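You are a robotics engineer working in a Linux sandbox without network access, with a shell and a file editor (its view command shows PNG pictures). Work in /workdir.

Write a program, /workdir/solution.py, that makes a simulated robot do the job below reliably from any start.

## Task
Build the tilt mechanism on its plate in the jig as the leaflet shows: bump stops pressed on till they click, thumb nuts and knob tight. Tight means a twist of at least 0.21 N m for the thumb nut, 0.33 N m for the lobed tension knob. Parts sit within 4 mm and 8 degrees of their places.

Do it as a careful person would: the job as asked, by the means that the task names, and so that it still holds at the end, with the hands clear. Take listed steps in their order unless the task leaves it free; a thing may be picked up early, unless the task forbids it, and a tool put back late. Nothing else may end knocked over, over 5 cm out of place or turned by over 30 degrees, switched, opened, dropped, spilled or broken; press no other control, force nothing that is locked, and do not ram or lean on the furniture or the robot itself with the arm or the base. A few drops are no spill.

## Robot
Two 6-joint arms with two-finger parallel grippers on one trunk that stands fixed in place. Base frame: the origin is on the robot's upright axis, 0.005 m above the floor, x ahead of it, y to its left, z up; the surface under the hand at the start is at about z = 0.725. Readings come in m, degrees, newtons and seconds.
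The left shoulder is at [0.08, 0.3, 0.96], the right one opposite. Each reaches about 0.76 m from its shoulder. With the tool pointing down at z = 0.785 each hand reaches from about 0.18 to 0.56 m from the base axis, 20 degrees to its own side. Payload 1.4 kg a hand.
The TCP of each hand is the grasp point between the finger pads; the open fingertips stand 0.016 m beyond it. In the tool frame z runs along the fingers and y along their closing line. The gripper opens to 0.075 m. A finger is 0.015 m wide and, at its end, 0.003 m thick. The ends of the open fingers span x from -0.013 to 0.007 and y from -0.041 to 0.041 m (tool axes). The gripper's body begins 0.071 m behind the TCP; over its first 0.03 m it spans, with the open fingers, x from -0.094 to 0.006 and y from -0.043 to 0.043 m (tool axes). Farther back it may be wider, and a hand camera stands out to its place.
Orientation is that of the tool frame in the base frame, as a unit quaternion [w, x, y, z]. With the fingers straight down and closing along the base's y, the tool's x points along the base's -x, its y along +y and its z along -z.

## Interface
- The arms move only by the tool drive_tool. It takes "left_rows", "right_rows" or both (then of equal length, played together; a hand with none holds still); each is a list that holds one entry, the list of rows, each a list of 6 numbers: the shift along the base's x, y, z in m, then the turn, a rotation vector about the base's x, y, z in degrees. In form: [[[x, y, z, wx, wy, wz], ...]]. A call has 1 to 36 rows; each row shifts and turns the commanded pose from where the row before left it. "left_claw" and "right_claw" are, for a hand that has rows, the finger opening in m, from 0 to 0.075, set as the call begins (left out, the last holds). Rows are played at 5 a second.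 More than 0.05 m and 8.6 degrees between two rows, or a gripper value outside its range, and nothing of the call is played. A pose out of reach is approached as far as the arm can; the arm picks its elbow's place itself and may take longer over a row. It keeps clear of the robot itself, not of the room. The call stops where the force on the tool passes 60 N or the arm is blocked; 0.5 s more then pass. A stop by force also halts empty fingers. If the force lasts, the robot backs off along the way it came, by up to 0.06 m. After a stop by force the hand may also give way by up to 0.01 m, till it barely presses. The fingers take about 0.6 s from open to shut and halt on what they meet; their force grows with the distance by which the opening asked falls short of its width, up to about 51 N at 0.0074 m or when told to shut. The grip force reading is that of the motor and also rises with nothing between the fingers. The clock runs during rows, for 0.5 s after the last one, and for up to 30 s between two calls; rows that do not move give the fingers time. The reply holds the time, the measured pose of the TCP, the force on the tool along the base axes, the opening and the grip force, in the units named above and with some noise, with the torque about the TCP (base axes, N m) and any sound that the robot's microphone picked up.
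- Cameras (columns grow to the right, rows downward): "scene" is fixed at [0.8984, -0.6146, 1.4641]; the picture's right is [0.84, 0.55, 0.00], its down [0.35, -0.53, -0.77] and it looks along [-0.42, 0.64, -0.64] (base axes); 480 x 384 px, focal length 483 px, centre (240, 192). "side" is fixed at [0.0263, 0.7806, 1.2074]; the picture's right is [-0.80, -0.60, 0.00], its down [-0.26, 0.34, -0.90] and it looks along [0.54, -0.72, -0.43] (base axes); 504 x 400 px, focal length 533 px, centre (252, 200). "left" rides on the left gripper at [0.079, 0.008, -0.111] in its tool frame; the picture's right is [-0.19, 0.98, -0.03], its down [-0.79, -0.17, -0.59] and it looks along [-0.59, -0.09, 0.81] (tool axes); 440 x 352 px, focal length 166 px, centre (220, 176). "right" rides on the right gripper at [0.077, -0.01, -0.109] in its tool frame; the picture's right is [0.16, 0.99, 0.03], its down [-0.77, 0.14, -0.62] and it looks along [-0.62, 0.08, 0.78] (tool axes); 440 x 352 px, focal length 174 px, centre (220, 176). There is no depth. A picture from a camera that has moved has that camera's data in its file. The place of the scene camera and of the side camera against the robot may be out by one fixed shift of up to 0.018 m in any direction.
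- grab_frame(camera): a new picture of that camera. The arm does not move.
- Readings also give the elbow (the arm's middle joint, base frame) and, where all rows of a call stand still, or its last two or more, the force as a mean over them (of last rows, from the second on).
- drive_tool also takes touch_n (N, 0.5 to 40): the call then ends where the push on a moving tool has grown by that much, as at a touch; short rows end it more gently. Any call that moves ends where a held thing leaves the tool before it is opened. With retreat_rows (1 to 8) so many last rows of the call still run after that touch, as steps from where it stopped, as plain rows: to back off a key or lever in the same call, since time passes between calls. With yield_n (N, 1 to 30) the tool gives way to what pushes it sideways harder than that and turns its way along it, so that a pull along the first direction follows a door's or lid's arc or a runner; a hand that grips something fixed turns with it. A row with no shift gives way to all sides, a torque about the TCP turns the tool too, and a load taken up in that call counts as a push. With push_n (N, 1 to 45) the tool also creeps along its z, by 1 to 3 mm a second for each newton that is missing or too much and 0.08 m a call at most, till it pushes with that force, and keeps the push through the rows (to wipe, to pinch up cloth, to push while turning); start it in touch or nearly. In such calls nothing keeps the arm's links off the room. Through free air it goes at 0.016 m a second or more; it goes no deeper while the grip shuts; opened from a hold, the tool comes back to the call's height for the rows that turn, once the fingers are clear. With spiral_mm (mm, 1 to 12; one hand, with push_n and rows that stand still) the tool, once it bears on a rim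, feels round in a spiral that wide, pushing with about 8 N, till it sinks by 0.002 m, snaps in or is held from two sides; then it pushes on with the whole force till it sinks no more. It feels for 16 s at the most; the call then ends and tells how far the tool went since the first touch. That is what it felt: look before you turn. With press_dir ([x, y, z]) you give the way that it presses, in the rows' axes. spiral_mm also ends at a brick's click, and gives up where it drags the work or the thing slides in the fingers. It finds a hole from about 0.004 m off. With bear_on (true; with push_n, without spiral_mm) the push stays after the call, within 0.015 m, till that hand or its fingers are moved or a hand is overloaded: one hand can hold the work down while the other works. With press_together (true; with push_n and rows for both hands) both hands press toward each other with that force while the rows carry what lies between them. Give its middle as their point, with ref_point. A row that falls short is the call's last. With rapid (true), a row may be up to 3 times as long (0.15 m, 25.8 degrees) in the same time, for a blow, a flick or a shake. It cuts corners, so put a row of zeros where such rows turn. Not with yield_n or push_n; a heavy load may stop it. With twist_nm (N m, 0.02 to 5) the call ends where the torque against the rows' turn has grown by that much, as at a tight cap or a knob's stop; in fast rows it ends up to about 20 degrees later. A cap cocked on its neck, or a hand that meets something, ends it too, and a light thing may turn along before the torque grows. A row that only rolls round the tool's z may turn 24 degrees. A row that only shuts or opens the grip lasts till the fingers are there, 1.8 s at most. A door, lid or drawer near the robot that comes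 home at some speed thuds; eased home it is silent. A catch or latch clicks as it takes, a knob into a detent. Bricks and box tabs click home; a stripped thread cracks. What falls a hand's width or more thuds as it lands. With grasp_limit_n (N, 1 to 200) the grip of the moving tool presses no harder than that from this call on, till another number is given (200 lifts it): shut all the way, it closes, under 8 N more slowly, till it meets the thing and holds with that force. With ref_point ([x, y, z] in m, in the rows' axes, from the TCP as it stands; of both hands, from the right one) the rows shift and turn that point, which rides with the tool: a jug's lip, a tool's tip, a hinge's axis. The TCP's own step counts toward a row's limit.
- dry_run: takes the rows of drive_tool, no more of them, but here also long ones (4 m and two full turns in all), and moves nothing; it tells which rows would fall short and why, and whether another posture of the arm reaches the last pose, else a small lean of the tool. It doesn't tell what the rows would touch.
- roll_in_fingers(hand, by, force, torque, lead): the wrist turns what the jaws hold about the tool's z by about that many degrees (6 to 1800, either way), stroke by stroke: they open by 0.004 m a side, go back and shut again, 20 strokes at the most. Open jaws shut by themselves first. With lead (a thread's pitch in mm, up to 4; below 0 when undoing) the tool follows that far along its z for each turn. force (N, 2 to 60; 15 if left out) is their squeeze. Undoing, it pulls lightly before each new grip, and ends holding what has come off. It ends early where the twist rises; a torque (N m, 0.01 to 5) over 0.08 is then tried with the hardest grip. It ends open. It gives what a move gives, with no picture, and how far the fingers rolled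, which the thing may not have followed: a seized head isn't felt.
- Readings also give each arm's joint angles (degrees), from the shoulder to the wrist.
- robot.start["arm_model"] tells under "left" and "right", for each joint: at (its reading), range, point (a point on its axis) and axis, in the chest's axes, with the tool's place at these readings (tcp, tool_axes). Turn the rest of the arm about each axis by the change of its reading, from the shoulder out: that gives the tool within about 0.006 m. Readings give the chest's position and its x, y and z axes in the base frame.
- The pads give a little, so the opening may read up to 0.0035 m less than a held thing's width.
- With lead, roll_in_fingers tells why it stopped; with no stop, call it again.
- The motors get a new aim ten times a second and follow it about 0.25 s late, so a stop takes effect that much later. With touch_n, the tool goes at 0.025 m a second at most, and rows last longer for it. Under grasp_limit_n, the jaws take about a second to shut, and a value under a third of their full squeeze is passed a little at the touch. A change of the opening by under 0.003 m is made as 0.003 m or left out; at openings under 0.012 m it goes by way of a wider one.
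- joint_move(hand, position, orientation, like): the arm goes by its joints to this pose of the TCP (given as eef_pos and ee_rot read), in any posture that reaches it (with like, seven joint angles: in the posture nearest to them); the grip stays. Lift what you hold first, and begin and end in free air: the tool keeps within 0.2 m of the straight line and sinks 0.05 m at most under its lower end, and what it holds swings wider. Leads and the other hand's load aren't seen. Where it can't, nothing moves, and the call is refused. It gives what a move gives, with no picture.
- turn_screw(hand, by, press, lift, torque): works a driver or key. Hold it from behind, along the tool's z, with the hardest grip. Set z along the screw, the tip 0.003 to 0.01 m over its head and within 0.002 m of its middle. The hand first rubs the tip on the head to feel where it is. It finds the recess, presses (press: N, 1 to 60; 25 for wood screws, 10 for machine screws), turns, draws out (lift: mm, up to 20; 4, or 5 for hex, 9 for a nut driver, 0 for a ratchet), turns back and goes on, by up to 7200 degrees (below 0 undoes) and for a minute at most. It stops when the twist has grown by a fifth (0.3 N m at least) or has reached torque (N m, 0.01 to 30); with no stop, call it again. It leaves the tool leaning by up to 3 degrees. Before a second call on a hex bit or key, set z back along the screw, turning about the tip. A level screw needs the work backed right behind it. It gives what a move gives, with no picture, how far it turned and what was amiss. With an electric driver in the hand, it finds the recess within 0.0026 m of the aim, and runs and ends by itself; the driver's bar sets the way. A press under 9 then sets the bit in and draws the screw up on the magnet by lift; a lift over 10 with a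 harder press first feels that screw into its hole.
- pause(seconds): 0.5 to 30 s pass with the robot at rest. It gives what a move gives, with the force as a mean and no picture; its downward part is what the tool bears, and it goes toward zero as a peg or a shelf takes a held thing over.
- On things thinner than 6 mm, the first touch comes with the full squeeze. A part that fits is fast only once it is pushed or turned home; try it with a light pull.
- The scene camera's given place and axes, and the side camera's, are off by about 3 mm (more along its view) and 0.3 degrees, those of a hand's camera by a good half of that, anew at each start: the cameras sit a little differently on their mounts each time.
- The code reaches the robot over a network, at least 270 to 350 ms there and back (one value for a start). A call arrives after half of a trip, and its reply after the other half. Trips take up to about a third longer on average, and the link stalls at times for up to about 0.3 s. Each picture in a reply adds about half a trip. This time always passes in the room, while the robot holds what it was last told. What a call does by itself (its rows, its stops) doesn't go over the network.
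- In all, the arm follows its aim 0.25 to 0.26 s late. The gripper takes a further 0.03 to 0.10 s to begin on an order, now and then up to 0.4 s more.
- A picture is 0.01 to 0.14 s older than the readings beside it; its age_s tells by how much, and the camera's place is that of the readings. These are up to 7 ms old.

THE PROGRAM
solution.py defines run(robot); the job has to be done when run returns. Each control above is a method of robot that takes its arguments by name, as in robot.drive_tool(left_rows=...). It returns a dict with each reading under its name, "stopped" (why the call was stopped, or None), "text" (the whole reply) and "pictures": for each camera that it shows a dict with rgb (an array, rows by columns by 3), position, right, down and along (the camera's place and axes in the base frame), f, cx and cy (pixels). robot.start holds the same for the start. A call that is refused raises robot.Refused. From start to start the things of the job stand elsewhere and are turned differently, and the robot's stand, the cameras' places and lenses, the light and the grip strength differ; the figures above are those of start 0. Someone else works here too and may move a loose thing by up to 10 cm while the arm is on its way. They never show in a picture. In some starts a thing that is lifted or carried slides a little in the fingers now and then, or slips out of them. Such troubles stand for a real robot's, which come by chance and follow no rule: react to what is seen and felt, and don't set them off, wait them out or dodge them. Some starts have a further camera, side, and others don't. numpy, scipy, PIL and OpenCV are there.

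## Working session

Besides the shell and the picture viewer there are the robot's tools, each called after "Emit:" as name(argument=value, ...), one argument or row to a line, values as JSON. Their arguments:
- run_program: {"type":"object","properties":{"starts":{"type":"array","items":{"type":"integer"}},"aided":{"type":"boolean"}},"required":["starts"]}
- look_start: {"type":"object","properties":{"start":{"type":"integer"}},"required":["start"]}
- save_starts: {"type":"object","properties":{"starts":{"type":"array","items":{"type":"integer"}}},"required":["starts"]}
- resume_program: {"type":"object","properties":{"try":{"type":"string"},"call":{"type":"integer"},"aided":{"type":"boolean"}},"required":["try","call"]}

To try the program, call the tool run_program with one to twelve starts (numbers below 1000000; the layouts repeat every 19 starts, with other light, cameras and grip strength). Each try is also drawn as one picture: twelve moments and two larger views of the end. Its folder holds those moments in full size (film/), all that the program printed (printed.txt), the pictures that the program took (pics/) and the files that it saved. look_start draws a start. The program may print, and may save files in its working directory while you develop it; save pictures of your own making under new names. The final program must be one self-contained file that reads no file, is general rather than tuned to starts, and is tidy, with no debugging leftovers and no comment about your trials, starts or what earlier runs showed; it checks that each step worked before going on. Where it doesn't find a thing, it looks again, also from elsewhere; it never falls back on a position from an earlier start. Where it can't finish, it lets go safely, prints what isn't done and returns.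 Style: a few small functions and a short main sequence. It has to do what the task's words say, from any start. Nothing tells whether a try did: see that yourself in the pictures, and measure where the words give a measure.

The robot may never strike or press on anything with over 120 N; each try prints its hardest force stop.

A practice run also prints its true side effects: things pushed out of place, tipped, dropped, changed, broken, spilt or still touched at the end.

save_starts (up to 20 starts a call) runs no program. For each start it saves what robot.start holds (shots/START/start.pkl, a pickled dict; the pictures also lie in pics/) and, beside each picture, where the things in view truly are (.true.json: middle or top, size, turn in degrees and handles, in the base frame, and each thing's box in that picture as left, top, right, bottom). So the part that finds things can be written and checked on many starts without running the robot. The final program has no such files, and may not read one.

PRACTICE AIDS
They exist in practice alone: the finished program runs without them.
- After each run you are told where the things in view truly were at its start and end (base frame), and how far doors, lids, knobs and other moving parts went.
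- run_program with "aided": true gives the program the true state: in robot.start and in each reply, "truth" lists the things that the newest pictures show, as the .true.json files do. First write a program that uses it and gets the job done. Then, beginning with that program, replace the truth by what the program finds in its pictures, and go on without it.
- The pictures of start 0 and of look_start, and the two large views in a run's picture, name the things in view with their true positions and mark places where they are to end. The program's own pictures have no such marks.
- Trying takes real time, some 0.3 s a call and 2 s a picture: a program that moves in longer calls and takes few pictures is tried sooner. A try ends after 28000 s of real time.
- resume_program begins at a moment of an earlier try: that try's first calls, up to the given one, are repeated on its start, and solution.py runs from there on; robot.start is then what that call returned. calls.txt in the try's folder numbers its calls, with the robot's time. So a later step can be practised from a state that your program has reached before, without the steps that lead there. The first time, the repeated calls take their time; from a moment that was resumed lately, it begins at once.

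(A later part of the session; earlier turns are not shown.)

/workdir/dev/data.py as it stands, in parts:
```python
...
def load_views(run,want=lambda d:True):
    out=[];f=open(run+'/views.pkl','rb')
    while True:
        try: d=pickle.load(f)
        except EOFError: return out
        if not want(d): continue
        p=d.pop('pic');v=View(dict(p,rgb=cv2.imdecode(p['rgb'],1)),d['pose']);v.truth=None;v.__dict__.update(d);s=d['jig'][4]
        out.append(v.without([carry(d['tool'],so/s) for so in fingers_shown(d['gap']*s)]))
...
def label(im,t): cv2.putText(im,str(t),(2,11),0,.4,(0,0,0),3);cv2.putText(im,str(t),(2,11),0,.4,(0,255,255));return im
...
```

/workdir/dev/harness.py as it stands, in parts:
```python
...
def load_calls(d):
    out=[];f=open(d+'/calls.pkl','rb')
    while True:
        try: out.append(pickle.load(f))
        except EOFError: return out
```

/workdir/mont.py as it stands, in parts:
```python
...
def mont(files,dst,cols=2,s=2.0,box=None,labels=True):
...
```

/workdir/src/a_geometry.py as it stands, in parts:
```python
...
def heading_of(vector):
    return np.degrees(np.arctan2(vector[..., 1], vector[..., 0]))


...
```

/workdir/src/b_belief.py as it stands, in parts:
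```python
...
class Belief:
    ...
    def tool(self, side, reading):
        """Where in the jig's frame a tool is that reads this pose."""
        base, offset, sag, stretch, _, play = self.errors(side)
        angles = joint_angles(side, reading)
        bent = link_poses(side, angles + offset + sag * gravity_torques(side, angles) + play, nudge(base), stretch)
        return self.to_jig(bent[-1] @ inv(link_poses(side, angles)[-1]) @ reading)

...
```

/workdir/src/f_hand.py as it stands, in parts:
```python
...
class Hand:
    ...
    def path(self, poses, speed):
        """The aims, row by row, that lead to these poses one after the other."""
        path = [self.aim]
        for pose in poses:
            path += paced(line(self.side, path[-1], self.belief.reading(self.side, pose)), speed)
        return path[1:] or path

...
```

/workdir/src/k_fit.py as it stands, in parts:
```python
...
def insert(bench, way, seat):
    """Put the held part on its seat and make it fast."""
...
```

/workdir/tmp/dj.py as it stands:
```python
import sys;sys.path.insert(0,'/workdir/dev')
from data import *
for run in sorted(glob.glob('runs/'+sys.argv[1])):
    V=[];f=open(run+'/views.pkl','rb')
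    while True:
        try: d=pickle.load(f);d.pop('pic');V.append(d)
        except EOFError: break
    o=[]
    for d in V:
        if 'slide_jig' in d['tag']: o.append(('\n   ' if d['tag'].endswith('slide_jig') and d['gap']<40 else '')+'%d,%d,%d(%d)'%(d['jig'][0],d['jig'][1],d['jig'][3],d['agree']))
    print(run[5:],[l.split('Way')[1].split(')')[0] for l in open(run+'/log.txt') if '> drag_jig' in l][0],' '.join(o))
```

Emit:
run_program(
  starts=[31,23,32,21,19,50],
)

```text
start 31: the program ran to its end; ended at 265 s after 156 calls; force stops 0; side effects: none; picture: runs/021_start31/film.png
truly, at the start (base frame, m): saddle bush middle [0.481, 0.204, 0.748], turned 101.0 degrees; saddle bush middle [0.396, 0.12, 0.736], turned -146.0 degrees; pivot pin middle [0.462, 0.317, 0.755], turned -84.0 degrees; small spring middle [0.402, 0.213, 0.744], turned -131.0 degrees; height lever rod middle [0.518, 0.377, 0.755], turned -84.0 degrees; spacer sleeve middle [0.621, 0.313, 0.751], turned -128.0 degrees; spacer sleeve middle [0.672, 0.341, 0.74], turned -3.0 degrees; spacer sleeve middle [0.618, 0.152, 0.751], turned 89.0 degrees; spacer sleeve middle [0.615, 0.243, 0.751], turned 60.0 degrees; mechanism cover middle [0.566, -0.211, 0.762], turned -89.0 degrees; tension spring middle [0.665, 0.153, 0.756], turned 0.0 degrees; thrust disc middle [0.635, -0.158, 0.747], turned -84.0 degrees; bump stop middle [0.482, 0.274, 0.745], turned 124.0 degrees; bump stop middle [0.428, 0.192, 0.745], turned 68.0 degrees; thumb nut middle [0.402, -0.017, 0.732], turned 4.0 degrees; thumb nut middle [0.393, 0.05, 0.732], turned 53.0 degrees
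truly, at the end (base frame, m): saddle bush middle [0.464, 0.203, 0.748], turned 103.0 degrees; saddle bush middle [0.259, 0.114, 0.736], turned 176.0 degrees; pivot pin middle [0.441, 0.315, 0.755], turned -82.0 degrees; small spring middle [0.384, 0.21, 0.744], turned -130.0 degrees; height lever rod middle [0.497, 0.377, 0.755], turned -82.0 degrees; spacer sleeve middle [0.6, 0.315, 0.751], turned -126.0 degrees; spacer sleeve middle [0.672, 0.341, 0.74], turned -3.0 degrees; spacer sleeve middle [0.601, 0.154, 0.751], turned 90.0 degrees; spacer sleeve middle [0.596, 0.245, 0.751], turned 62.0 degrees; mechanism cover middle [0.557, -0.21, 0.762], turned -88.0 degrees; tension spring middle [0.648, 0.157, 0.756], turned 2.0 degrees; thrust disc middle [0.626, -0.155, 0.747], turned -82.0 degrees; bump stop middle [0.465, 0.272, 0.745], turned -8.0 degrees; bump stop middle [0.398, 0.198, 0.745], turned 144.0 degrees; thumb nut middle [0.25, -0.024, 0.732], turned 18.0 degrees; thumb nut middle [0.255, 0.043, 0.732], turned 18.0 degrees

start 23: the program ran to its end; ended at 204 s after 108 calls; force stops 0; side effects: none; picture: runs/021_start23/film.png
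truly, at the start (base frame, m): saddle bush middle [0.427, 0.203, 0.752], turned 29.0 degrees; saddle bush middle [0.403, 0.155, 0.752], turned -93.0 degrees; pivot pin middle [0.47, 0.3, 0.76], turned -90.0 degrees; small spring middle [0.407, 0.086, 0.749], turned 146.0 degrees; height lever rod middle [0.536, 0.356, 0.76], turned -90.0 degrees; spacer sleeve middle [0.377, 0.238, 0.745], turned 29.0 degrees; spacer sleeve middle [0.531, 0.188, 0.756], turned -46.0 degrees; spacer sleeve middle [0.66, 0.184, 0.756], turned 113.0 degrees; spacer sleeve middle [0.621, -0.054, 0.756], turned 167.0 degrees; mechanism cover middle [0.494, -0.239, 0.768], turned 96.0 degrees; tension spring middle [0.646, 0.08, 0.761], turned -90.0 degrees; thrust disc middle [0.598, -0.219, 0.751], turned -90.0 degrees; bump stop middle [0.442, 0.152, 0.749], turned -159.0 degrees; bump stop middle [0.628, 0.268, 0.749], turned 101.0 degrees; thumb nut middle [0.399, -0.161, 0.748], turned 67.0 degrees; thumb nut middle [0.381, -0.027, 0.739], turned -135.0 degrees
truly, at the end (base frame, m): saddle bush middle [0.417, 0.21, 0.752], turned 24.0 degrees; saddle bush middle [0.389, 0.164, 0.752], turned -98.0 degrees; pivot pin middle [0.469, 0.302, 0.76], turned -95.0 degrees; small spring middle [0.387, 0.095, 0.749], turned 141.0 degrees; height lever rod middle [0.539, 0.353, 0.76], turned -95.0 degrees; spacer sleeve middle [0.317, 0.248, 0.745], turned 8.0 degrees; spacer sleeve middle [0.519, 0.186, 0.756], turned -51.0 degrees; spacer sleeve middle [0.647, 0.17, 0.756], turned 108.0 degrees; spacer sleeve middle [0.587, -0.063, 0.756], turned 162.0 degrees; mechanism cover middle [0.444, -0.236, 0.768], turned 91.0 degrees; tension spring middle [0.624, 0.068, 0.761], turned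 -95.0 degrees; thrust disc middle [0.55, -0.226, 0.751], turned -95.0 degrees; bump stop middle [0.425, 0.161, 0.749], turned 121.0 degrees; bump stop middle [0.619, 0.257, 0.749], turned 174.0 degrees; thumb nut middle [0.357, -0.15, 0.748], turned 62.0 degrees; thumb nut middle [0.248, -0.007, 0.739], turned -148.0 degrees

start 32: the program ran to its end; ended at 239 s after 126 calls; force stops 0; side effects: none; picture: runs/021_start32/film.png
truly, at the start (base frame, m): saddle bush middle [0.484, 0.063, 0.749], turned -3.0 degrees; saddle bush middle [0.435, 0.019, 0.749], turned 89.0 degrees; pivot pin middle [0.493, 0.195, 0.756], turned -89.0 degrees; height lever rod middle [0.557, 0.252, 0.756], turned -89.0 degrees; spacer sleeve middle [0.499, 0.092, 0.753], turned -164.0 degrees; spacer sleeve middle [0.425, -0.026, 0.753], turned 52.0 degrees; spacer sleeve middle [0.704, -0.069, 0.753], turned 116.0 degrees; spacer sleeve middle [0.727, -0.131, 0.733], turned -77.0 degrees; mechanism cover middle [0.553, -0.32, 0.764], turned 98.0 degrees; tension spring middle [0.624, 0.12, 0.757], turned -122.0 degrees; thrust disc middle [0.629, -0.313, 0.748], turned -112.0 degrees; bump stop middle [0.424, 0.092, 0.746], turned -162.0 degrees; bump stop middle [0.556, 0.077, 0.746], turned -146.0 degrees; thumb nut middle [0.632, -0.404, 0.744], turned -94.0 degrees; thumb nut middle [0.449, -0.293, 0.744], turned -124.0 degrees; thumb nut middle [0.475, -0.55, 0.733], turned -156.0 degrees
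truly, at the end (base frame, m): saddle bush middle [0.463, 0.068, 0.749], turned -4.0 degrees; saddle bush middle [0.413, 0.024, 0.749], turned 88.0 degrees; pivot pin middle [0.474, 0.2, 0.756], turned -90.0 degrees; small spring middle [0.622, 0.177, 0.745], turned 31.0 degrees; height lever rod middle [0.538, 0.256, 0.756], turned -90.0 degrees; spacer sleeve middle [0.478, 0.096, 0.753], turned -165.0 degrees; spacer sleeve middle [0.403, -0.02, 0.753], turned 51.0 degrees; spacer sleeve middle [0.681, -0.068, 0.753], turned 115.0 degrees; spacer sleeve middle [0.727, -0.131, 0.733], turned -77.0 degrees; mechanism cover middle [0.526, -0.316, 0.764], turned 97.0 degrees; tension spring middle [0.604, 0.122, 0.757], turned -123.0 degrees; thrust disc middle [0.602, -0.311, 0.748], turned -113.0 degrees; bump stop middle [0.4, 0.097, 0.746], turned -167.0 degrees; bump stop middle [0.532, 0.078, 0.746], turned -148.0 degrees; thumb nut middle [0.604, -0.402, 0.744], turned -95.0 degrees; thumb nut middle [0.423, -0.287, 0.744], turned -125.0 degrees

start 21: the program ran to its end; ended at 207 s after 112 calls; force stops 0; side effects: none; picture: runs/021_start21/film.png
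truly, at the start (base frame, m): saddle bush middle [0.415, -0.102, 0.761], turned -108.0 degrees; saddle bush middle [0.594, 0.381, 0.761], turned 106.0 degrees; pivot pin middle [0.441, 0.36, 0.769], turned 95.0 degrees; small spring middle [0.492, 0.25, 0.758], turned -90.0 degrees; height lever rod middle [0.503, 0.424, 0.769], turned -85.0 degrees; spacer sleeve middle [0.642, 0.345, 0.765], turned 101.0 degrees; spacer sleeve middle [0.436, 0.218, 0.765], turned -143.0 degrees; spacer sleeve middle [0.621, 0.255, 0.765], turned 67.0 degrees; spacer sleeve middle [0.639, 0.065, 0.765], turned -145.0 degrees; mechanism cover middle [0.527, -0.216, 0.777], turned 89.0 degrees; tension spring middle [0.645, 0.002, 0.77], turned -180.0 degrees; thrust disc middle [0.617, -0.153, 0.76], turned -85.0 degrees; bump stop middle [0.398, 0.038, 0.758], turned 106.0 degrees; bump stop middle [0.441, 0.271, 0.758], turned 28.0 degrees; thumb nut middle [0.625, -0.244, 0.757], turned -23.0 degrees; thumb nut middle [0.396, -0.154, 0.745], turned 55.0 degrees
truly, at the end (base frame, m): saddle bush middle [0.389, -0.108, 0.761], turned -107.0 degrees; saddle bush middle [0.56, 0.378, 0.761], turned 107.0 degrees; pivot pin middle [0.407, 0.355, 0.769], turned 96.0 degrees; small spring middle [0.46, 0.246, 0.758], turned -89.0 degrees; height lever rod middle [0.468, 0.419, 0.769], turned -84.0 degrees; spacer sleeve middle [0.609, 0.343, 0.765], turned 102.0 degrees; spacer sleeve middle [0.405, 0.213, 0.765], turned -142.0 degrees; spacer sleeve middle [0.589, 0.253, 0.765], turned 68.0 degrees; spacer sleeve middle [0.61, 0.064, 0.765], turned -144.0 degrees; mechanism cover middle [0.503, -0.22, 0.777], turned 90.0 degrees; tension spring middle [0.617, 0.0, 0.77],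 turned -179.0 degrees; thrust disc middle [0.592, -0.155, 0.76], turned -84.0 degrees; bump stop middle [0.366, 0.033, 0.758], turned 166.0 degrees; bump stop middle [0.408, 0.269, 0.758], turned 109.0 degrees; thumb nut middle [0.602, -0.246, 0.757], turned -22.0 degrees; thumb nut middle [0.259, -0.176, 0.745], turned 25.0 degrees

start 19: the program ran to its end; ended at 240 s after 129 calls; force stops 0; side effects: none; picture: runs/021_start19/film.png
truly, at the start (base frame, m): saddle bush middle [0.402, 0.288, 0.736], turned 88.0 degrees; saddle bush middle [0.613, 0.298, 0.748], turned 118.0 degrees; pivot pin middle [0.484, 0.367, 0.756], turned -86.0 degrees; small spring middle [0.414, 0.116, 0.733], turned 56.0 degrees; height lever rod middle [0.547, 0.428, 0.756], turned -86.0 degrees; spacer sleeve middle [0.539, 0.275, 0.752], turned 7.0 degrees; spacer sleeve middle [0.512, 0.227, 0.752], turned 34.0 degrees; spacer sleeve middle [0.614, 0.24, 0.752], turned 105.0 degrees; spacer sleeve middle [0.662, 0.148, 0.752], turned 53.0 degrees; mechanism cover middle [0.562, -0.205, 0.764], turned 79.0 degrees; tension spring middle [0.713, -0.093, 0.757], turned 16.0 degrees; thrust disc middle [0.65, -0.146, 0.747], turned -86.0 degrees; bump stop middle [0.483, 0.219, 0.745], turned -165.0 degrees; bump stop middle [0.431, 0.075, 0.745], turned -120.0 degrees; thumb nut middle [0.428, -0.154, 0.732], turned -58.0 degrees; thumb nut middle [0.444, -0.073, 0.744], turned 139.0 degrees
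truly, at the end (base frame, m): saddle bush middle [0.261, 0.263, 0.736], turned 89.0 degrees; saddle bush middle [0.622, 0.289, 0.748], turned 112.0 degrees; pivot pin middle [0.5, 0.37, 0.756], turned -92.0 degrees; small spring middle [0.258, 0.111, 0.733], turned 66.0 degrees; height lever rod middle [0.569, 0.425, 0.756], turned -92.0 degrees; spacer sleeve middle [0.546, 0.273, 0.752], turned 1.0 degrees; spacer sleeve middle [0.514, 0.228, 0.752], turned 28.0 degrees; spacer sleeve middle [0.617, 0.231, 0.752], turned 99.0 degrees; spacer sleeve middle [0.655, 0.135, 0.752], turned 47.0 degrees; mechanism cover middle [0.519, -0.207, 0.764], turned 73.0 degrees; tension spring middle [0.681, -0.11, 0.757], turned 11.0 degrees; thrust disc middle [0.613, -0.157, 0.747], turned -92.0 degrees; bump stop middle [0.494, 0.227, 0.745], turned 20.0 degrees; bump stop middle [0.256, 0.095, 0.733], turned 178.0 degrees; thumb nut middle [0.247, -0.169, 0.732], turned -69.0 degrees; thumb nut middle [0.416, -0.063, 0.744], turned 134.0 degrees

start 50: the program ran to its end; ended at 213 s after 111 calls; force stops 0; side effects: none; picture: runs/021_start50/film.png
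truly, at the start (base frame, m): saddle bush middle [0.481, 0.204, 0.748], turned 101.0 degrees; saddle bush middle [0.396, 0.119, 0.736], turned -146.0 degrees; pivot pin middle [0.462, 0.317, 0.755], turned -84.0 degrees; small spring middle [0.402, 0.213, 0.744], turned -131.0 degrees; height lever rod middle [0.518, 0.377, 0.755], turned -84.0 degrees; spacer sleeve middle [0.621, 0.312, 0.751], turned -128.0 degrees; spacer sleeve middle [0.672, 0.341, 0.74], turned -3.0 degrees; spacer sleeve middle [0.618, 0.151, 0.751], turned 89.0 degrees; spacer sleeve middle [0.615, 0.243, 0.751], turned 60.0 degrees; mechanism cover middle [0.566, -0.211, 0.762], turned -89.0 degrees; tension spring middle [0.665, 0.153, 0.756], turned 0.0 degrees; thrust disc middle [0.635, -0.159, 0.747], turned -84.0 degrees; bump stop middle [0.482, 0.274, 0.745], turned 150.0 degrees; bump stop middle [0.428, 0.191, 0.745], turned 88.0 degrees; thumb nut middle [0.402, -0.018, 0.732], turned 4.0 degrees; thumb nut middle [0.394, 0.049, 0.732], turned 53.0 degrees
truly, at the end (base frame, m): saddle bush middle [0.431, 0.189, 0.748], turned 111.0 degrees; saddle bush middle [0.264, 0.109, 0.736], turned -176.0 degrees; pivot pin middle [0.394, 0.297, 0.755], turned -74.0 degrees; small spring middle [0.351, 0.185, 0.744], turned -122.0 degrees; height lever rod middle [0.439, 0.366, 0.755], turned -74.0 degrees; spacer sleeve middle [0.551, 0.319, 0.751], turned -119.0 degrees; spacer sleeve middle [0.672, 0.341, 0.74], turned -3.0 degrees; spacer sleeve middle [0.574, 0.16, 0.751], turned 98.0 degrees; spacer sleeve middle [0.557, 0.249, 0.751], turned 69.0 degrees; mechanism cover middle [0.583, -0.206, 0.762], turned -80.0 degrees; tension spring middle [0.621, 0.169, 0.756],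 turned 10.0 degrees; thrust disc middle [0.643, -0.143, 0.747], turned -74.0 degrees; bump stop middle [0.417, 0.258, 0.745], turned -174.0 degrees; bump stop middle [0.378, 0.17, 0.745], turned 154.0 degrees; thumb nut middle [0.275, -0.028, 0.732], turned -19.0 degrees; thumb nut middle [0.271, 0.036, 0.732], turned 71.0 degrees
```

```bash
cd /workdir && python3 tmp/dj.py '021_*'
```

```text
021_start19 (left c1.8 w8 at[ -2. -30.  40.] lean20 hd-36 
   535,87,5(168) 530,81,4(149) 506,66,4(153) 472,53,0(143) 449,38,-1(133) 427,24,-1(136) 394,8,3(135) 369,0,0(140) 377,10,0(109) 404,-5,4(155) 398,-7,3(146) 401,-4,4(162) 401,-6,4(179) 
   401,-6,4(175) 423,11,2(162) 442,29,3(171) 469,49,0(137) 493,67,-1(139) 508,83,-1(141) 508,83,-1(147) 508,84,-1(159) 523,92,0(165) 516,80,0(104) 521,91,0(164) 520,87,0(162)
021_start21 (left c1.7 w8 at[ -2. -31.  40.] lean16 hd-36 
   505,86,7(185) 502,80,6(149) 484,64,6(153) 452,49,2(147) 425,31,1(143) 393,13,5(138) 378,1,4(134) 385,8,5(156) 385,7,5(151) 394,3,6(167) 391,2,5(160) 
   393,1,6(179) 412,20,8(130) 427,34,8(129) 447,53,7(149) 466,71,8(148) 481,85,8(154) 478,81,8(193)
021_start23 (right c1.8 w8 at[ -2. -34.  40.] lean20 hd36 
   507,9,0(185) 494,11,0(157) 467,8,-3(154) 442,4,-6(170) 416,3,-9(165) 390,1,-12(185) 372,0,-14(180) 381,-2,-15(189) 393,0,-16(185) 390,1,-16(186) 
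   389,1,-15(187) 393,0,-16(174) 430,2,-11(191) 454,4,-8(180) 482,8,-5(186) 483,8,-5(172) 480,10,-4(227)
021_start31 (left c1.9 w8 at[ -3. -30.  39.] lean24 hd-36 
   529,33,4(166) 523,30,4(107) 521,30,3(127) 516,29,3(129) 476,20,3(119) 450,12,0(145) 420,3,-3(136) 401,-1,-3(136) 381,-4,-6(125) 381,-1,-6(95) 381,-5,-6(125) 369,3,-6(127) 376,4,-5(134) 376,5,-5(130) 377,5,-5(138) 377,5,-5(128) 452,-5,0(69) 413,0,-4(97) 413,-1,-4(90) 412,-2,-5(84) 411,-2,-5(66) 408,0,-5(67) 408,-1,-5(64) 407,0,-5(65) 413,-1,-4(94) 
   415,-4,-3(116) 419,4,-2(121) 420,5,-2(120) 447,21,0(127) 448,21,0(127) 512,48,6(94) 481,27,4(128) 487,35,5(120) 487,34,5(121) 488,35,5(124) 526,33,8(108) 495,34,3(55) 521,28,7(92) 517,27,7(97)
021_start32 (right c1.7 w8 at[ -2. -33.  40.] lean16 hd24 
   541,-92,0(186) 536,-86,1(152) 509,-65,0(150) 481,-49,-3(142) 457,-36,-7(143) 433,-19,-10(156) 410,-4,-13(156) 408,-3,-13(156) 400,-1,-14(159) 403,-3,-14(201) 
   403,-4,-14(185) 426,-23,-12(144) 448,-39,-8(149) 470,-53,-5(168) 492,-70,-3(166) 511,-84,-1(162) 512,-85,-1(163) 521,-90,0(164) 518,-88,0(214)
021_start50 (left c2.0 w8 at[ -3. -30.  39.] lean24 hd-36 
   531,35,4(196) 522,30,4(181) 492,19,0(168) 465,8,3(170) 442,2,0(162) 422,-2,-1(170) 392,1,2(167) 394,2,2(190) 
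   393,3,2(201) 414,11,5(175) 439,20,8(174) 461,25,8(178) 488,34,12(183) 508,31,14(192) 508,32,14(186) 506,30,14(205)
```

```bash
cd /workdir && grep " drag_jig .*r \[" runs/021_start23/log.txt | cut -c1-140 | head -9; grep " drag_jig .*r \[" runs/021_start31/log.txt | cut -c1-130; python3 - <<'E'
import sys;sys.path.insert(0,'/workdir/dev')
from data import *
for run,side in(('021_start23','right'),('021_start32','right'),('021_start50','left')):
  C=load_calls('runs/'+run)
  V=load_views('runs/'+run,lambda d:'slide_jig' in d['tag'])
  print(run,[(v.n,round(v.jig[3]),round(heading_of(v.tool[:3,1])-90),C[v.n-1][2][side+'_ft_torque'][2]) for v in V])
E
```

```text
  59   119   r drag_jig 9r [-17.8 -33.3  37.9] err [14.4  2.4 -1.7  1.8 -2.7 -0.4] F [ 6. -1.  0.] gap 7.5  
  61   122   r drag_jig 7r [-32.9 -38.6  38.5] err [-0.8 -2.  -1.  -0.2  0.5 -0.1] F [9. 2. 2.] gap 7.5  
  63   125   r drag_jig 9r [-31.4 -40.3  38.5] err [ 0.5 -2.3 -1.   0.1  0.3 -1.3] F [5. 2. 3.] gap 7.5  
  65   128   r drag_jig 9r [-29.8 -40.5  38.4] err [ 1.9 -1.4 -1.2  0.1 -0.  -1.7] F [8. 1. 2.] gap 7.5  
  67   132   r drag_jig 9r [-31.  -43.1  39.2] err [ 0.4 -2.4 -0.6 -0.2  0.3 -1.7] F [12.  6.  0.] gap 7.5  
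  69   134   r drag_jig 7r [-19.5 -41.7  39.3] err [ 0.3 -2.6 -0.9 -0.1  0.1 -0.7] F [6. 1. 2.] gap 7.5  
  72   139   r drag_jig 9r [  9.2 -36.1  40.3] err [-13.6  -7.8  -0.   -2.6   1.    1.6] F [-10.  -2.   5.] gap 7.5  
  74   141   r drag_jig 3r [  9.1 -30.   39.4] err [-3.8 -3.3 -1.  -0.8 -0.3  0.8] F [-10.  -6.   3.] gap 7.5  
  92   178    r drag_jig 9r [  3.  -34.2  40.7] err [-22.5 -10.9   1.5  -2.9   3.    1.4] F [-12.  -3.   8.] gap 7.5  
  60   121   l drag_jig 9r [-10.2 -30.6  40.2] err [22.2  3.4  1.  -1.4 -3.2  2.2] F [11.  0.  0.] gap 7.5  
  62   123   l drag_jig 5r [ -6.  -28.   39.6] err [26.4  5.8  0.4 -1.2 -3.   3.6] F [13.  3.  1.] gap 7.5  
  64   126   l drag_jig 3r [ -8.5 -29.3  40.2] err [23.9  4.8  1.  -1.5 -3.   3.5] F [21.  1. -0.] gap 7.5  
  66   128   l drag_jig 3r [-47.3 -34.7  36.8] err [-14.9  -0.5  -2.3   0.5   2.1   0.4] F [12.  2.  8.] gap 7.5  
  68   131   l drag_jig 11r [-34.5 -34.4  38.4] err [-2.1 -0.2 -0.8 -0.   0.7  1. ] F [12.  2.  3.] gap 7.5  
  70   134   l drag_jig 9r [-39.4 -35.3  38.5] err [-7.1 -1.  -0.6  0.6  1.1  0.2] F [12.  1.  5.] gap 7.5  
  72   138   l drag_jig 10r [-25.2 -33.7  38.2] err [ 7.1  0.6 -1.  -0.5 -0.6  0.6] F [14.  2.  4.] gap 7.5  
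  74   141   l drag_jig 8r [-28.8 -31.3  38.3] err [ 3.8 -0.9 -0.9 -0.4 -0.3 -0.8] F [15.  1.  2.] gap 7.5  
  76   143   l drag_jig 3r [ -8.6 -24.2  36.4] err [ 4.8  1.9 -2.7 -0.  -0.6  0.2] F [14. -3.  5.] gap 7.5  
  78   145   l drag_jig 3r [ -7.7 -31.2  39.4] err [ 5.4 -1.8 -0.1 -0.7 -1.1 -0.4] F [16.  0.  2.] gap 7.5  
  80   148   l drag_jig 3r [-25.1 -20.3  38. ] err [-11.2   5.4  -1.4   1.3   2.   -0.3] F [12. -4.  8.] gap 7.5  
  83   152   l drag_jig 10r [  3.8 -30.3  41.4] err [-23.6  -0.6   2.2   0.7   3.7  -1.9] F [-11.   3.   7.] gap 7.5  
  85   155   l drag_jig 5r [ -4.9 -32.1  39.3] err [-25.8   1.    0.    0.4   4.9  -2.3] F [-13.   4.   5.] gap 7.5  
  87   157   l drag_jig 3r [ -4.7 -31.9  38.2] err [-25.3   1.5  -1.1   0.5   5.3  -2.1] F [-15.   1.  10.] gap 7.5  
  89   159   l drag_jig 3r [ -5.1 -32.6  38.2] err [-24.8   1.3  -1.1   0.3   4.9  -1.8] F [-16.   2.   8.] gap 7.5  
  91   161   l drag_jig 3r [ 69.2 -36.3  45.4] err [49.8 -2.1  6.1 -2.8 -8.7  3.2] F [-10.   3.  -1.] gap 7.7  
  93   165   l drag_jig 9r [-55.7 -26.   42.9] err [-23.3   1.1   3.5   0.7   3.7  -0.5] F [3. 4. 8.] gap 7.7  
  95   168   l drag_jig 10r [-11.5 -32.1  43.4] err [ 7.4 -1.7  4.  -1.3 -0.7  0.8] F [10.  1.  4.] gap 7.5  
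  97   170   l drag_jig 3r [-12.2 -31.4  43.5] err [ 6.7 -1.8  4.  -1.1 -0.8  0.4] F [12.  1.  3.] gap 7.5  
  99   172   l drag_jig 3r [-11.3 -30.1  43.1] err [ 6.6 -1.5  3.7 -0.9 -0.8  0.8] F [15. -3.  5.] gap 7.5  
 101   174   l drag_jig 3r [-12.7 -28.9  41.7] err [ 4.8 -0.3  2.3 -0.6 -0.4  1. ] F [16. -0.  5.] gap 7.5  
 103   176   l drag_jig 3r [-10.8 -31.1  41.2] err [ 3.7 -0.7  1.8 -0.8 -0.4  0.8] F [16.  1.  6.] gap 7.5  
 105   178   l drag_jig 3r [-10.5 -30.1  41.5] err [ 3.  -0.4  2.1 -0.6 -0.3  0.7] F [18.  0.  7.] gap 7.5  
 126   222    l drag_jig 9r [  8.3 -24.6  34.6] err [-15.5  -7.8  -4.2  -0.1   1.9  -2.6] F [-8. -2.  2.] gap 7.5  
 128   224    l drag_jig 5r [  5.  -33.4  33.8] err [-19.7 -14.5  -4.8  -1.    2.4  -3.5] F [-10.  -5.   2.] gap 7.5  
 130   226    l drag_jig 3r [ 33.7 -15.3  34.4] err [ 8.9  3.9 -4.2 -0.4 -1.3  0.4] F [-11.  -1.  -1.] gap 7.3  
 132   230    l drag_jig 10r [  7.  -33.7  34.3] err [-19.  -10.3  -4.1  -1.    2.7  -2.5] F [-15.  -4.   3.] gap 7.5  
 134   232    l drag_jig 3r [67.1 -5.8 38.6] err [41.1 17.8  0.2 -1.2 -5.9  4.4] F [-3. -2. -6.] gap 7.3  
 136   236    l drag_jig 11r [-32.6 -53.8  34.8] err [-25.5  -8.5  -3.3   0.3   3.2  -2.2] F [-3.  7.  5.] gap 7.3  
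 138   238    l drag_jig 3r [ 12.9 -26.8  35.2] err [-13.5  -0.8  -3.    0.4   2.8  -0.5] F [-3. -8.  2.] gap 7.3  
 140   240    l drag_jig 3r [  5.6 -35.   34.2] err [-16.   -1.8  -3.8   0.1   2.9  -0.8] F [-12.  -1.   5.] gap 7.3  
 142   242    l drag_jig 3r [  6.1 -34.9  33.6] err [-15.5  -1.9  -4.4   0.4   2.7  -0.4] F [-18.   1.   6.] gap 7.3  
 144   244    l drag_jig 3r [ 46.2 -37.7  37.3] err [25.6 -4.3 -0.7 -3.2 -4.1  1.5] F [-9.  0. -3.] gap 7.3  
 146   247    l drag_jig 3r [-33.7 -25.9  33.8] err [-13.5   1.1  -4.1   0.4   2.8   0.2] F [10. -0.  7.] gap 7.3  
 148   250    l drag_jig 3r [ 29.7 -34.7  40.9] err [17.  -3.5  3.1 -2.3 -3.2  1.2] F [-10.   2.   3.] gap 7.3  
021_start23 [(56, 0, 36, -0.01), (60, 0, 36, 0.03), (62, -4, 39, 0.07), (64, -6, 46, -0.17), (66, -9, 54, -0.21), (68, -12, 63, -0.11), (70, -14, 71, -0.15), (73, -15, 73, 0.11), (75, -16, 73, 0.07), (81, -16, 73, 0.0), (89, -16, 36, 0.02), (93, -17, 45, 0.0), (95, -11, 45, -0.03), (97, -9, 49, -0.01), (99, -5, 51, -0.11), (101, -5, 58, -0.1), (107, -5, 58, 0.02)]
021_start32 [(69, 1, 24, -0.06), (73, 1, 21, 0.03), (75, 0, 20, -0.05), (77, -4, 23, -0.11), (79, -7, 31, -0.07), (81, -11, 42, -0.06), (83, -14, 51, -0.11), (85, -14, 55, -0.13), (87, -14, 58, -0.13), (93, -15, 58, 0.04), (101, -15, 24, -0.02), (107, -12, 29, 0.03), (109, -9, 33, 0.05), (111, -6, 37, 0.07), (113, -3, 42, 0.11), (115, -1, 46, -0.03), (117, -1, 49, -0.15), (119, 0, 50, -0.13), (125, 0, 50, 0.01)]
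021_start50 [(59, 5, -36, -0.01), (65, 4, -40, 0.09), (67, 0, -42, 0.12), (69, 4, -46, 0.06), (71, 1, -48, 0.13), (73, -2, -46, -0.01), (75, 2, -48, 0.0), (81, 3, -48, 0.0), (90, 3, -36, 0.02), (94, 5, -37, -0.04), (96, 9, -40, 0.0), (98, 9, -46, 0.11), (100, 12, -54, 0.16), (102, 15, -63, 0.05), (104, 15, -70, 0.05), (110, 14, -70, -0.01)]
```

```bash
cd /workdir && ls runs/021_start31/film | head -20; python3 - <<'E'
import sys;sys.path.insert(0,'/workdir/dev')
from data import *
V=load_views('runs/021_start31',lambda d:'slide_jig' in d['tag'])
ims=[label(np.uint8(v.rgb[::-1,::-1,::-1]).copy(),'%d a%d'%(v.n,v.agree)) for v in [V[i] for i in(1,3,8,9,15,16,20,24,25,30,35,38)]]
mont(ims,'tmp/a.png',4,1)
E
```

```text
00_0s.png
01_18s.png
02_33s.png
03_50s.png
04_67s.png
05_107s.png
06_121s.png
07_143s.png
08_170s.png
09_203s.png
10_226s.png
11_265s.png
```

View /workdir/tmp/a.png

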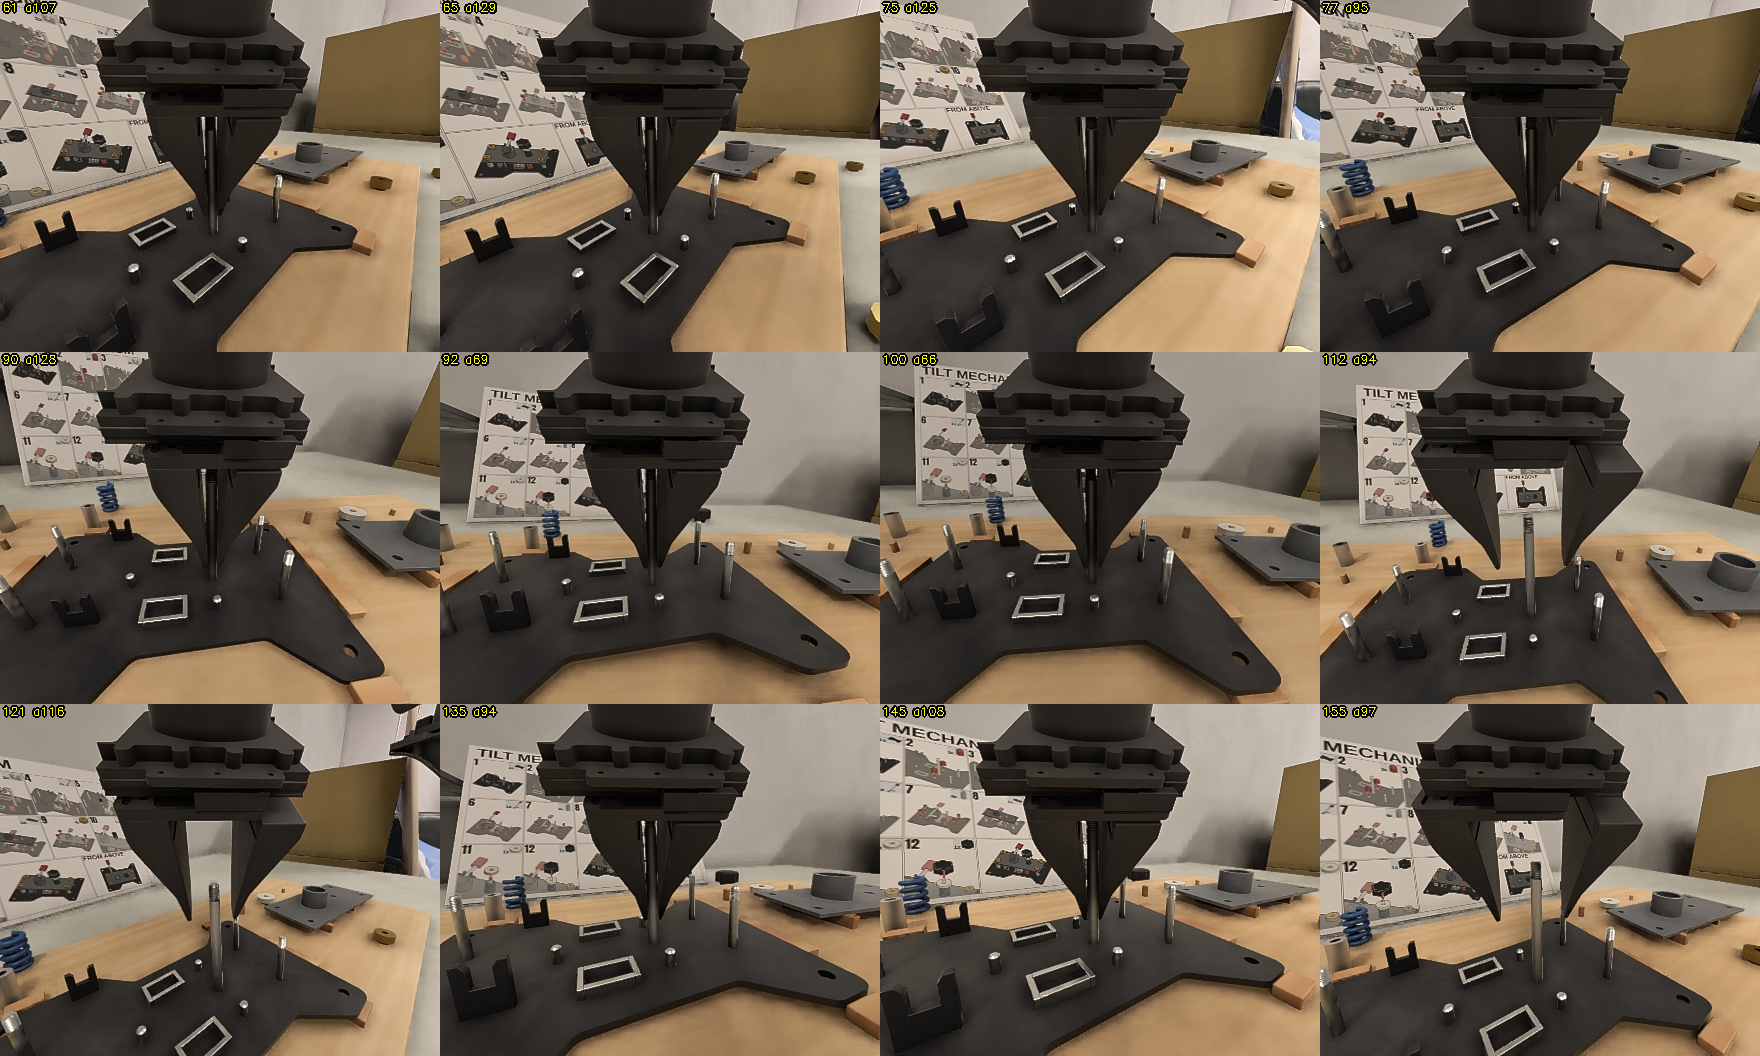

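```bash
cd /workdir && cat src/b_belief.py; cp -r src old/src_021
```

```text
from a_geometry import *
# ---------------------------------------------------------------- what the robot believes

class Belief:
    """Kalman filter over the jig's pose and size and over the errors of both arms' readings.

    The work is described in the jig's frame: origin under the plate's middle on the board's top,
    lengths as designed. The state is the jig's x, y, z, heading and size, then ARM_DOUBT for each arm.
    """
    ARM_DOUBT = np.array([
        [3, 3, 3, 0.3, 0.9, 0.3],  # the shoulder's pose
        [1.5, 1.5, 1.5, 2.5, 2.5, 2.5],  # joint offsets
        [0, 0.1, 0.06, 0.4, 0.4, 0],  # sag for each N m
        [0, 2.5, 2.5, 1, 0, 1],  # link lengths
        [1.5, 1.5, 2.2, 0.17, 0.17, 0.17],  # the camera's seat
        [0.12, 0.1, 0.1, 0.08, 0.1, 0.1]])  # play
    ARM = {"left": 5, "right": 41}

    def __init__(self):
        self.mean = np.r_[520, 0, 740, 0, 0.95, np.zeros(72)]
        self.cover = np.diag(np.r_[13, 13, 10, 1.5, 0.03, self.ARM_DOUBT.ravel(), self.ARM_DOUBT.ravel()] ** 2)

    @property
    def size(self):
        return self.mean[4]

    def to_base(self, pose):
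        return shift(self.mean[:3]) @ turn(Z, self.mean[3]) @ scaled(pose, self.size)

    def to_jig(self, pose):
        return scaled(turn(Z, -self.mean[3]) @ shift(-self.mean[:3]) @ pose, 1 / self.size)

    def errors(self, side):
        return self.mean[self.ARM[side]:][:36].reshape(6, 6)

    def tool(self, side, reading):
        """Where in the jig's frame a tool is that reads this pose."""
        base, offset, sag, stretch, _, play = self.errors(side)
        angles = joint_angles(side, reading)
        bent = link_poses(side, angles + offset + sag * gravity_torques(side, angles) + play, nudge(base), stretch)
        return self.to_jig(bent[-1] @ inv(link_poses(side, angles)[-1]) @ reading)

    def reading(self, side, pose):
        """What the tool reads when it is at this pose in the jig's frame."""
        reading = wanted = self.to_base(pose)
        for _ in range(4):
            reading = reading @ inv(self.to_base(self.tool(side, reading))) @ wanted
        return reading

    def seat(self, side, mount):
        """The camera's pose on its tool."""
        return scaled(mount @ nudge(self.errors(side)[4]), 1 / self.size)

    def expect(self, side, reading, mount):
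        """The camera's pose in the jig's frame, and how it changes with the state."""
        pose, slope = self.tool(side, reading) @ self.seat(side, mount), np.zeros((6, len(self.mean)))
        for i in np.r_[0:5, self.ARM[side] + np.flatnonzero(self.ARM_DOUBT)]:
            self.mean[i] += 1e-4
            slope[:, i] = step_between(pose, self.tool(side, reading) @ self.seat(side, mount)) / 1e-4
            self.mean[i] -= 1e-4
        return pose, slope

    def gain(self, slope, weight):
        return self.cover @ slope.T @ inv(np.eye(len(slope)) + weight @ slope @ self.cover @ slope.T) @ weight

    def narrow(self, gain, slope):
        self.cover = self.cover - gain @ slope @ self.cover
        self.cover = (self.cover + self.cover.T) / 2

    def learn(self, side, reading, mount, seen, weight):
        """Take in a camera pose found in a picture; weight is the picture's information on it."""
        prior = self.mean.copy()
        for _ in range(4):
            pose, slope = self.expect(side, reading, mount)
            miss, gain = step_between(pose, seen), self.gain(slope, weight)
            self.mean = prior + gain @ (miss + slope @ (self.mean - prior))
            if norm(miss) < 4:
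                break
        self.narrow(gain, slope)

    def learn_seat(self, side, mount, miss, weight):
        """Take in how far from their place the fingers show in the hand's own picture."""
        slope = np.zeros((3, len(self.mean)))
        slope[:, self.ARM[side] + 24:][:, :3] = -mount[:3, :3]
        gain = self.gain(slope, weight)
        self.mean = self.mean + gain @ miss
        self.narrow(gain, slope)

    def moved(self, side, change):
        """The play of each joint is forgotten as far as the arm has moved."""
        play = np.arange(30, 36) + self.ARM[side]
        keep = np.ones(len(self.mean))
        keep[play] = np.exp(-0.1 - (np.abs(change) + np.abs(change).mean()) / 10)
        self.mean = self.mean * keep
        self.cover = self.cover * np.outer(keep, keep)
        self.cover[play, play] += (1 - keep[play] ** 2) * self.ARM_DOUBT[5] ** 2

    def doubt_jig(self, amount):
        """The jig lies loose on the table and may have slid by about this much."""
        self.cover[[0, 1, 3], [0, 1, 3]] += (amount * np.array([1, 1, 0.25])) ** 2
```

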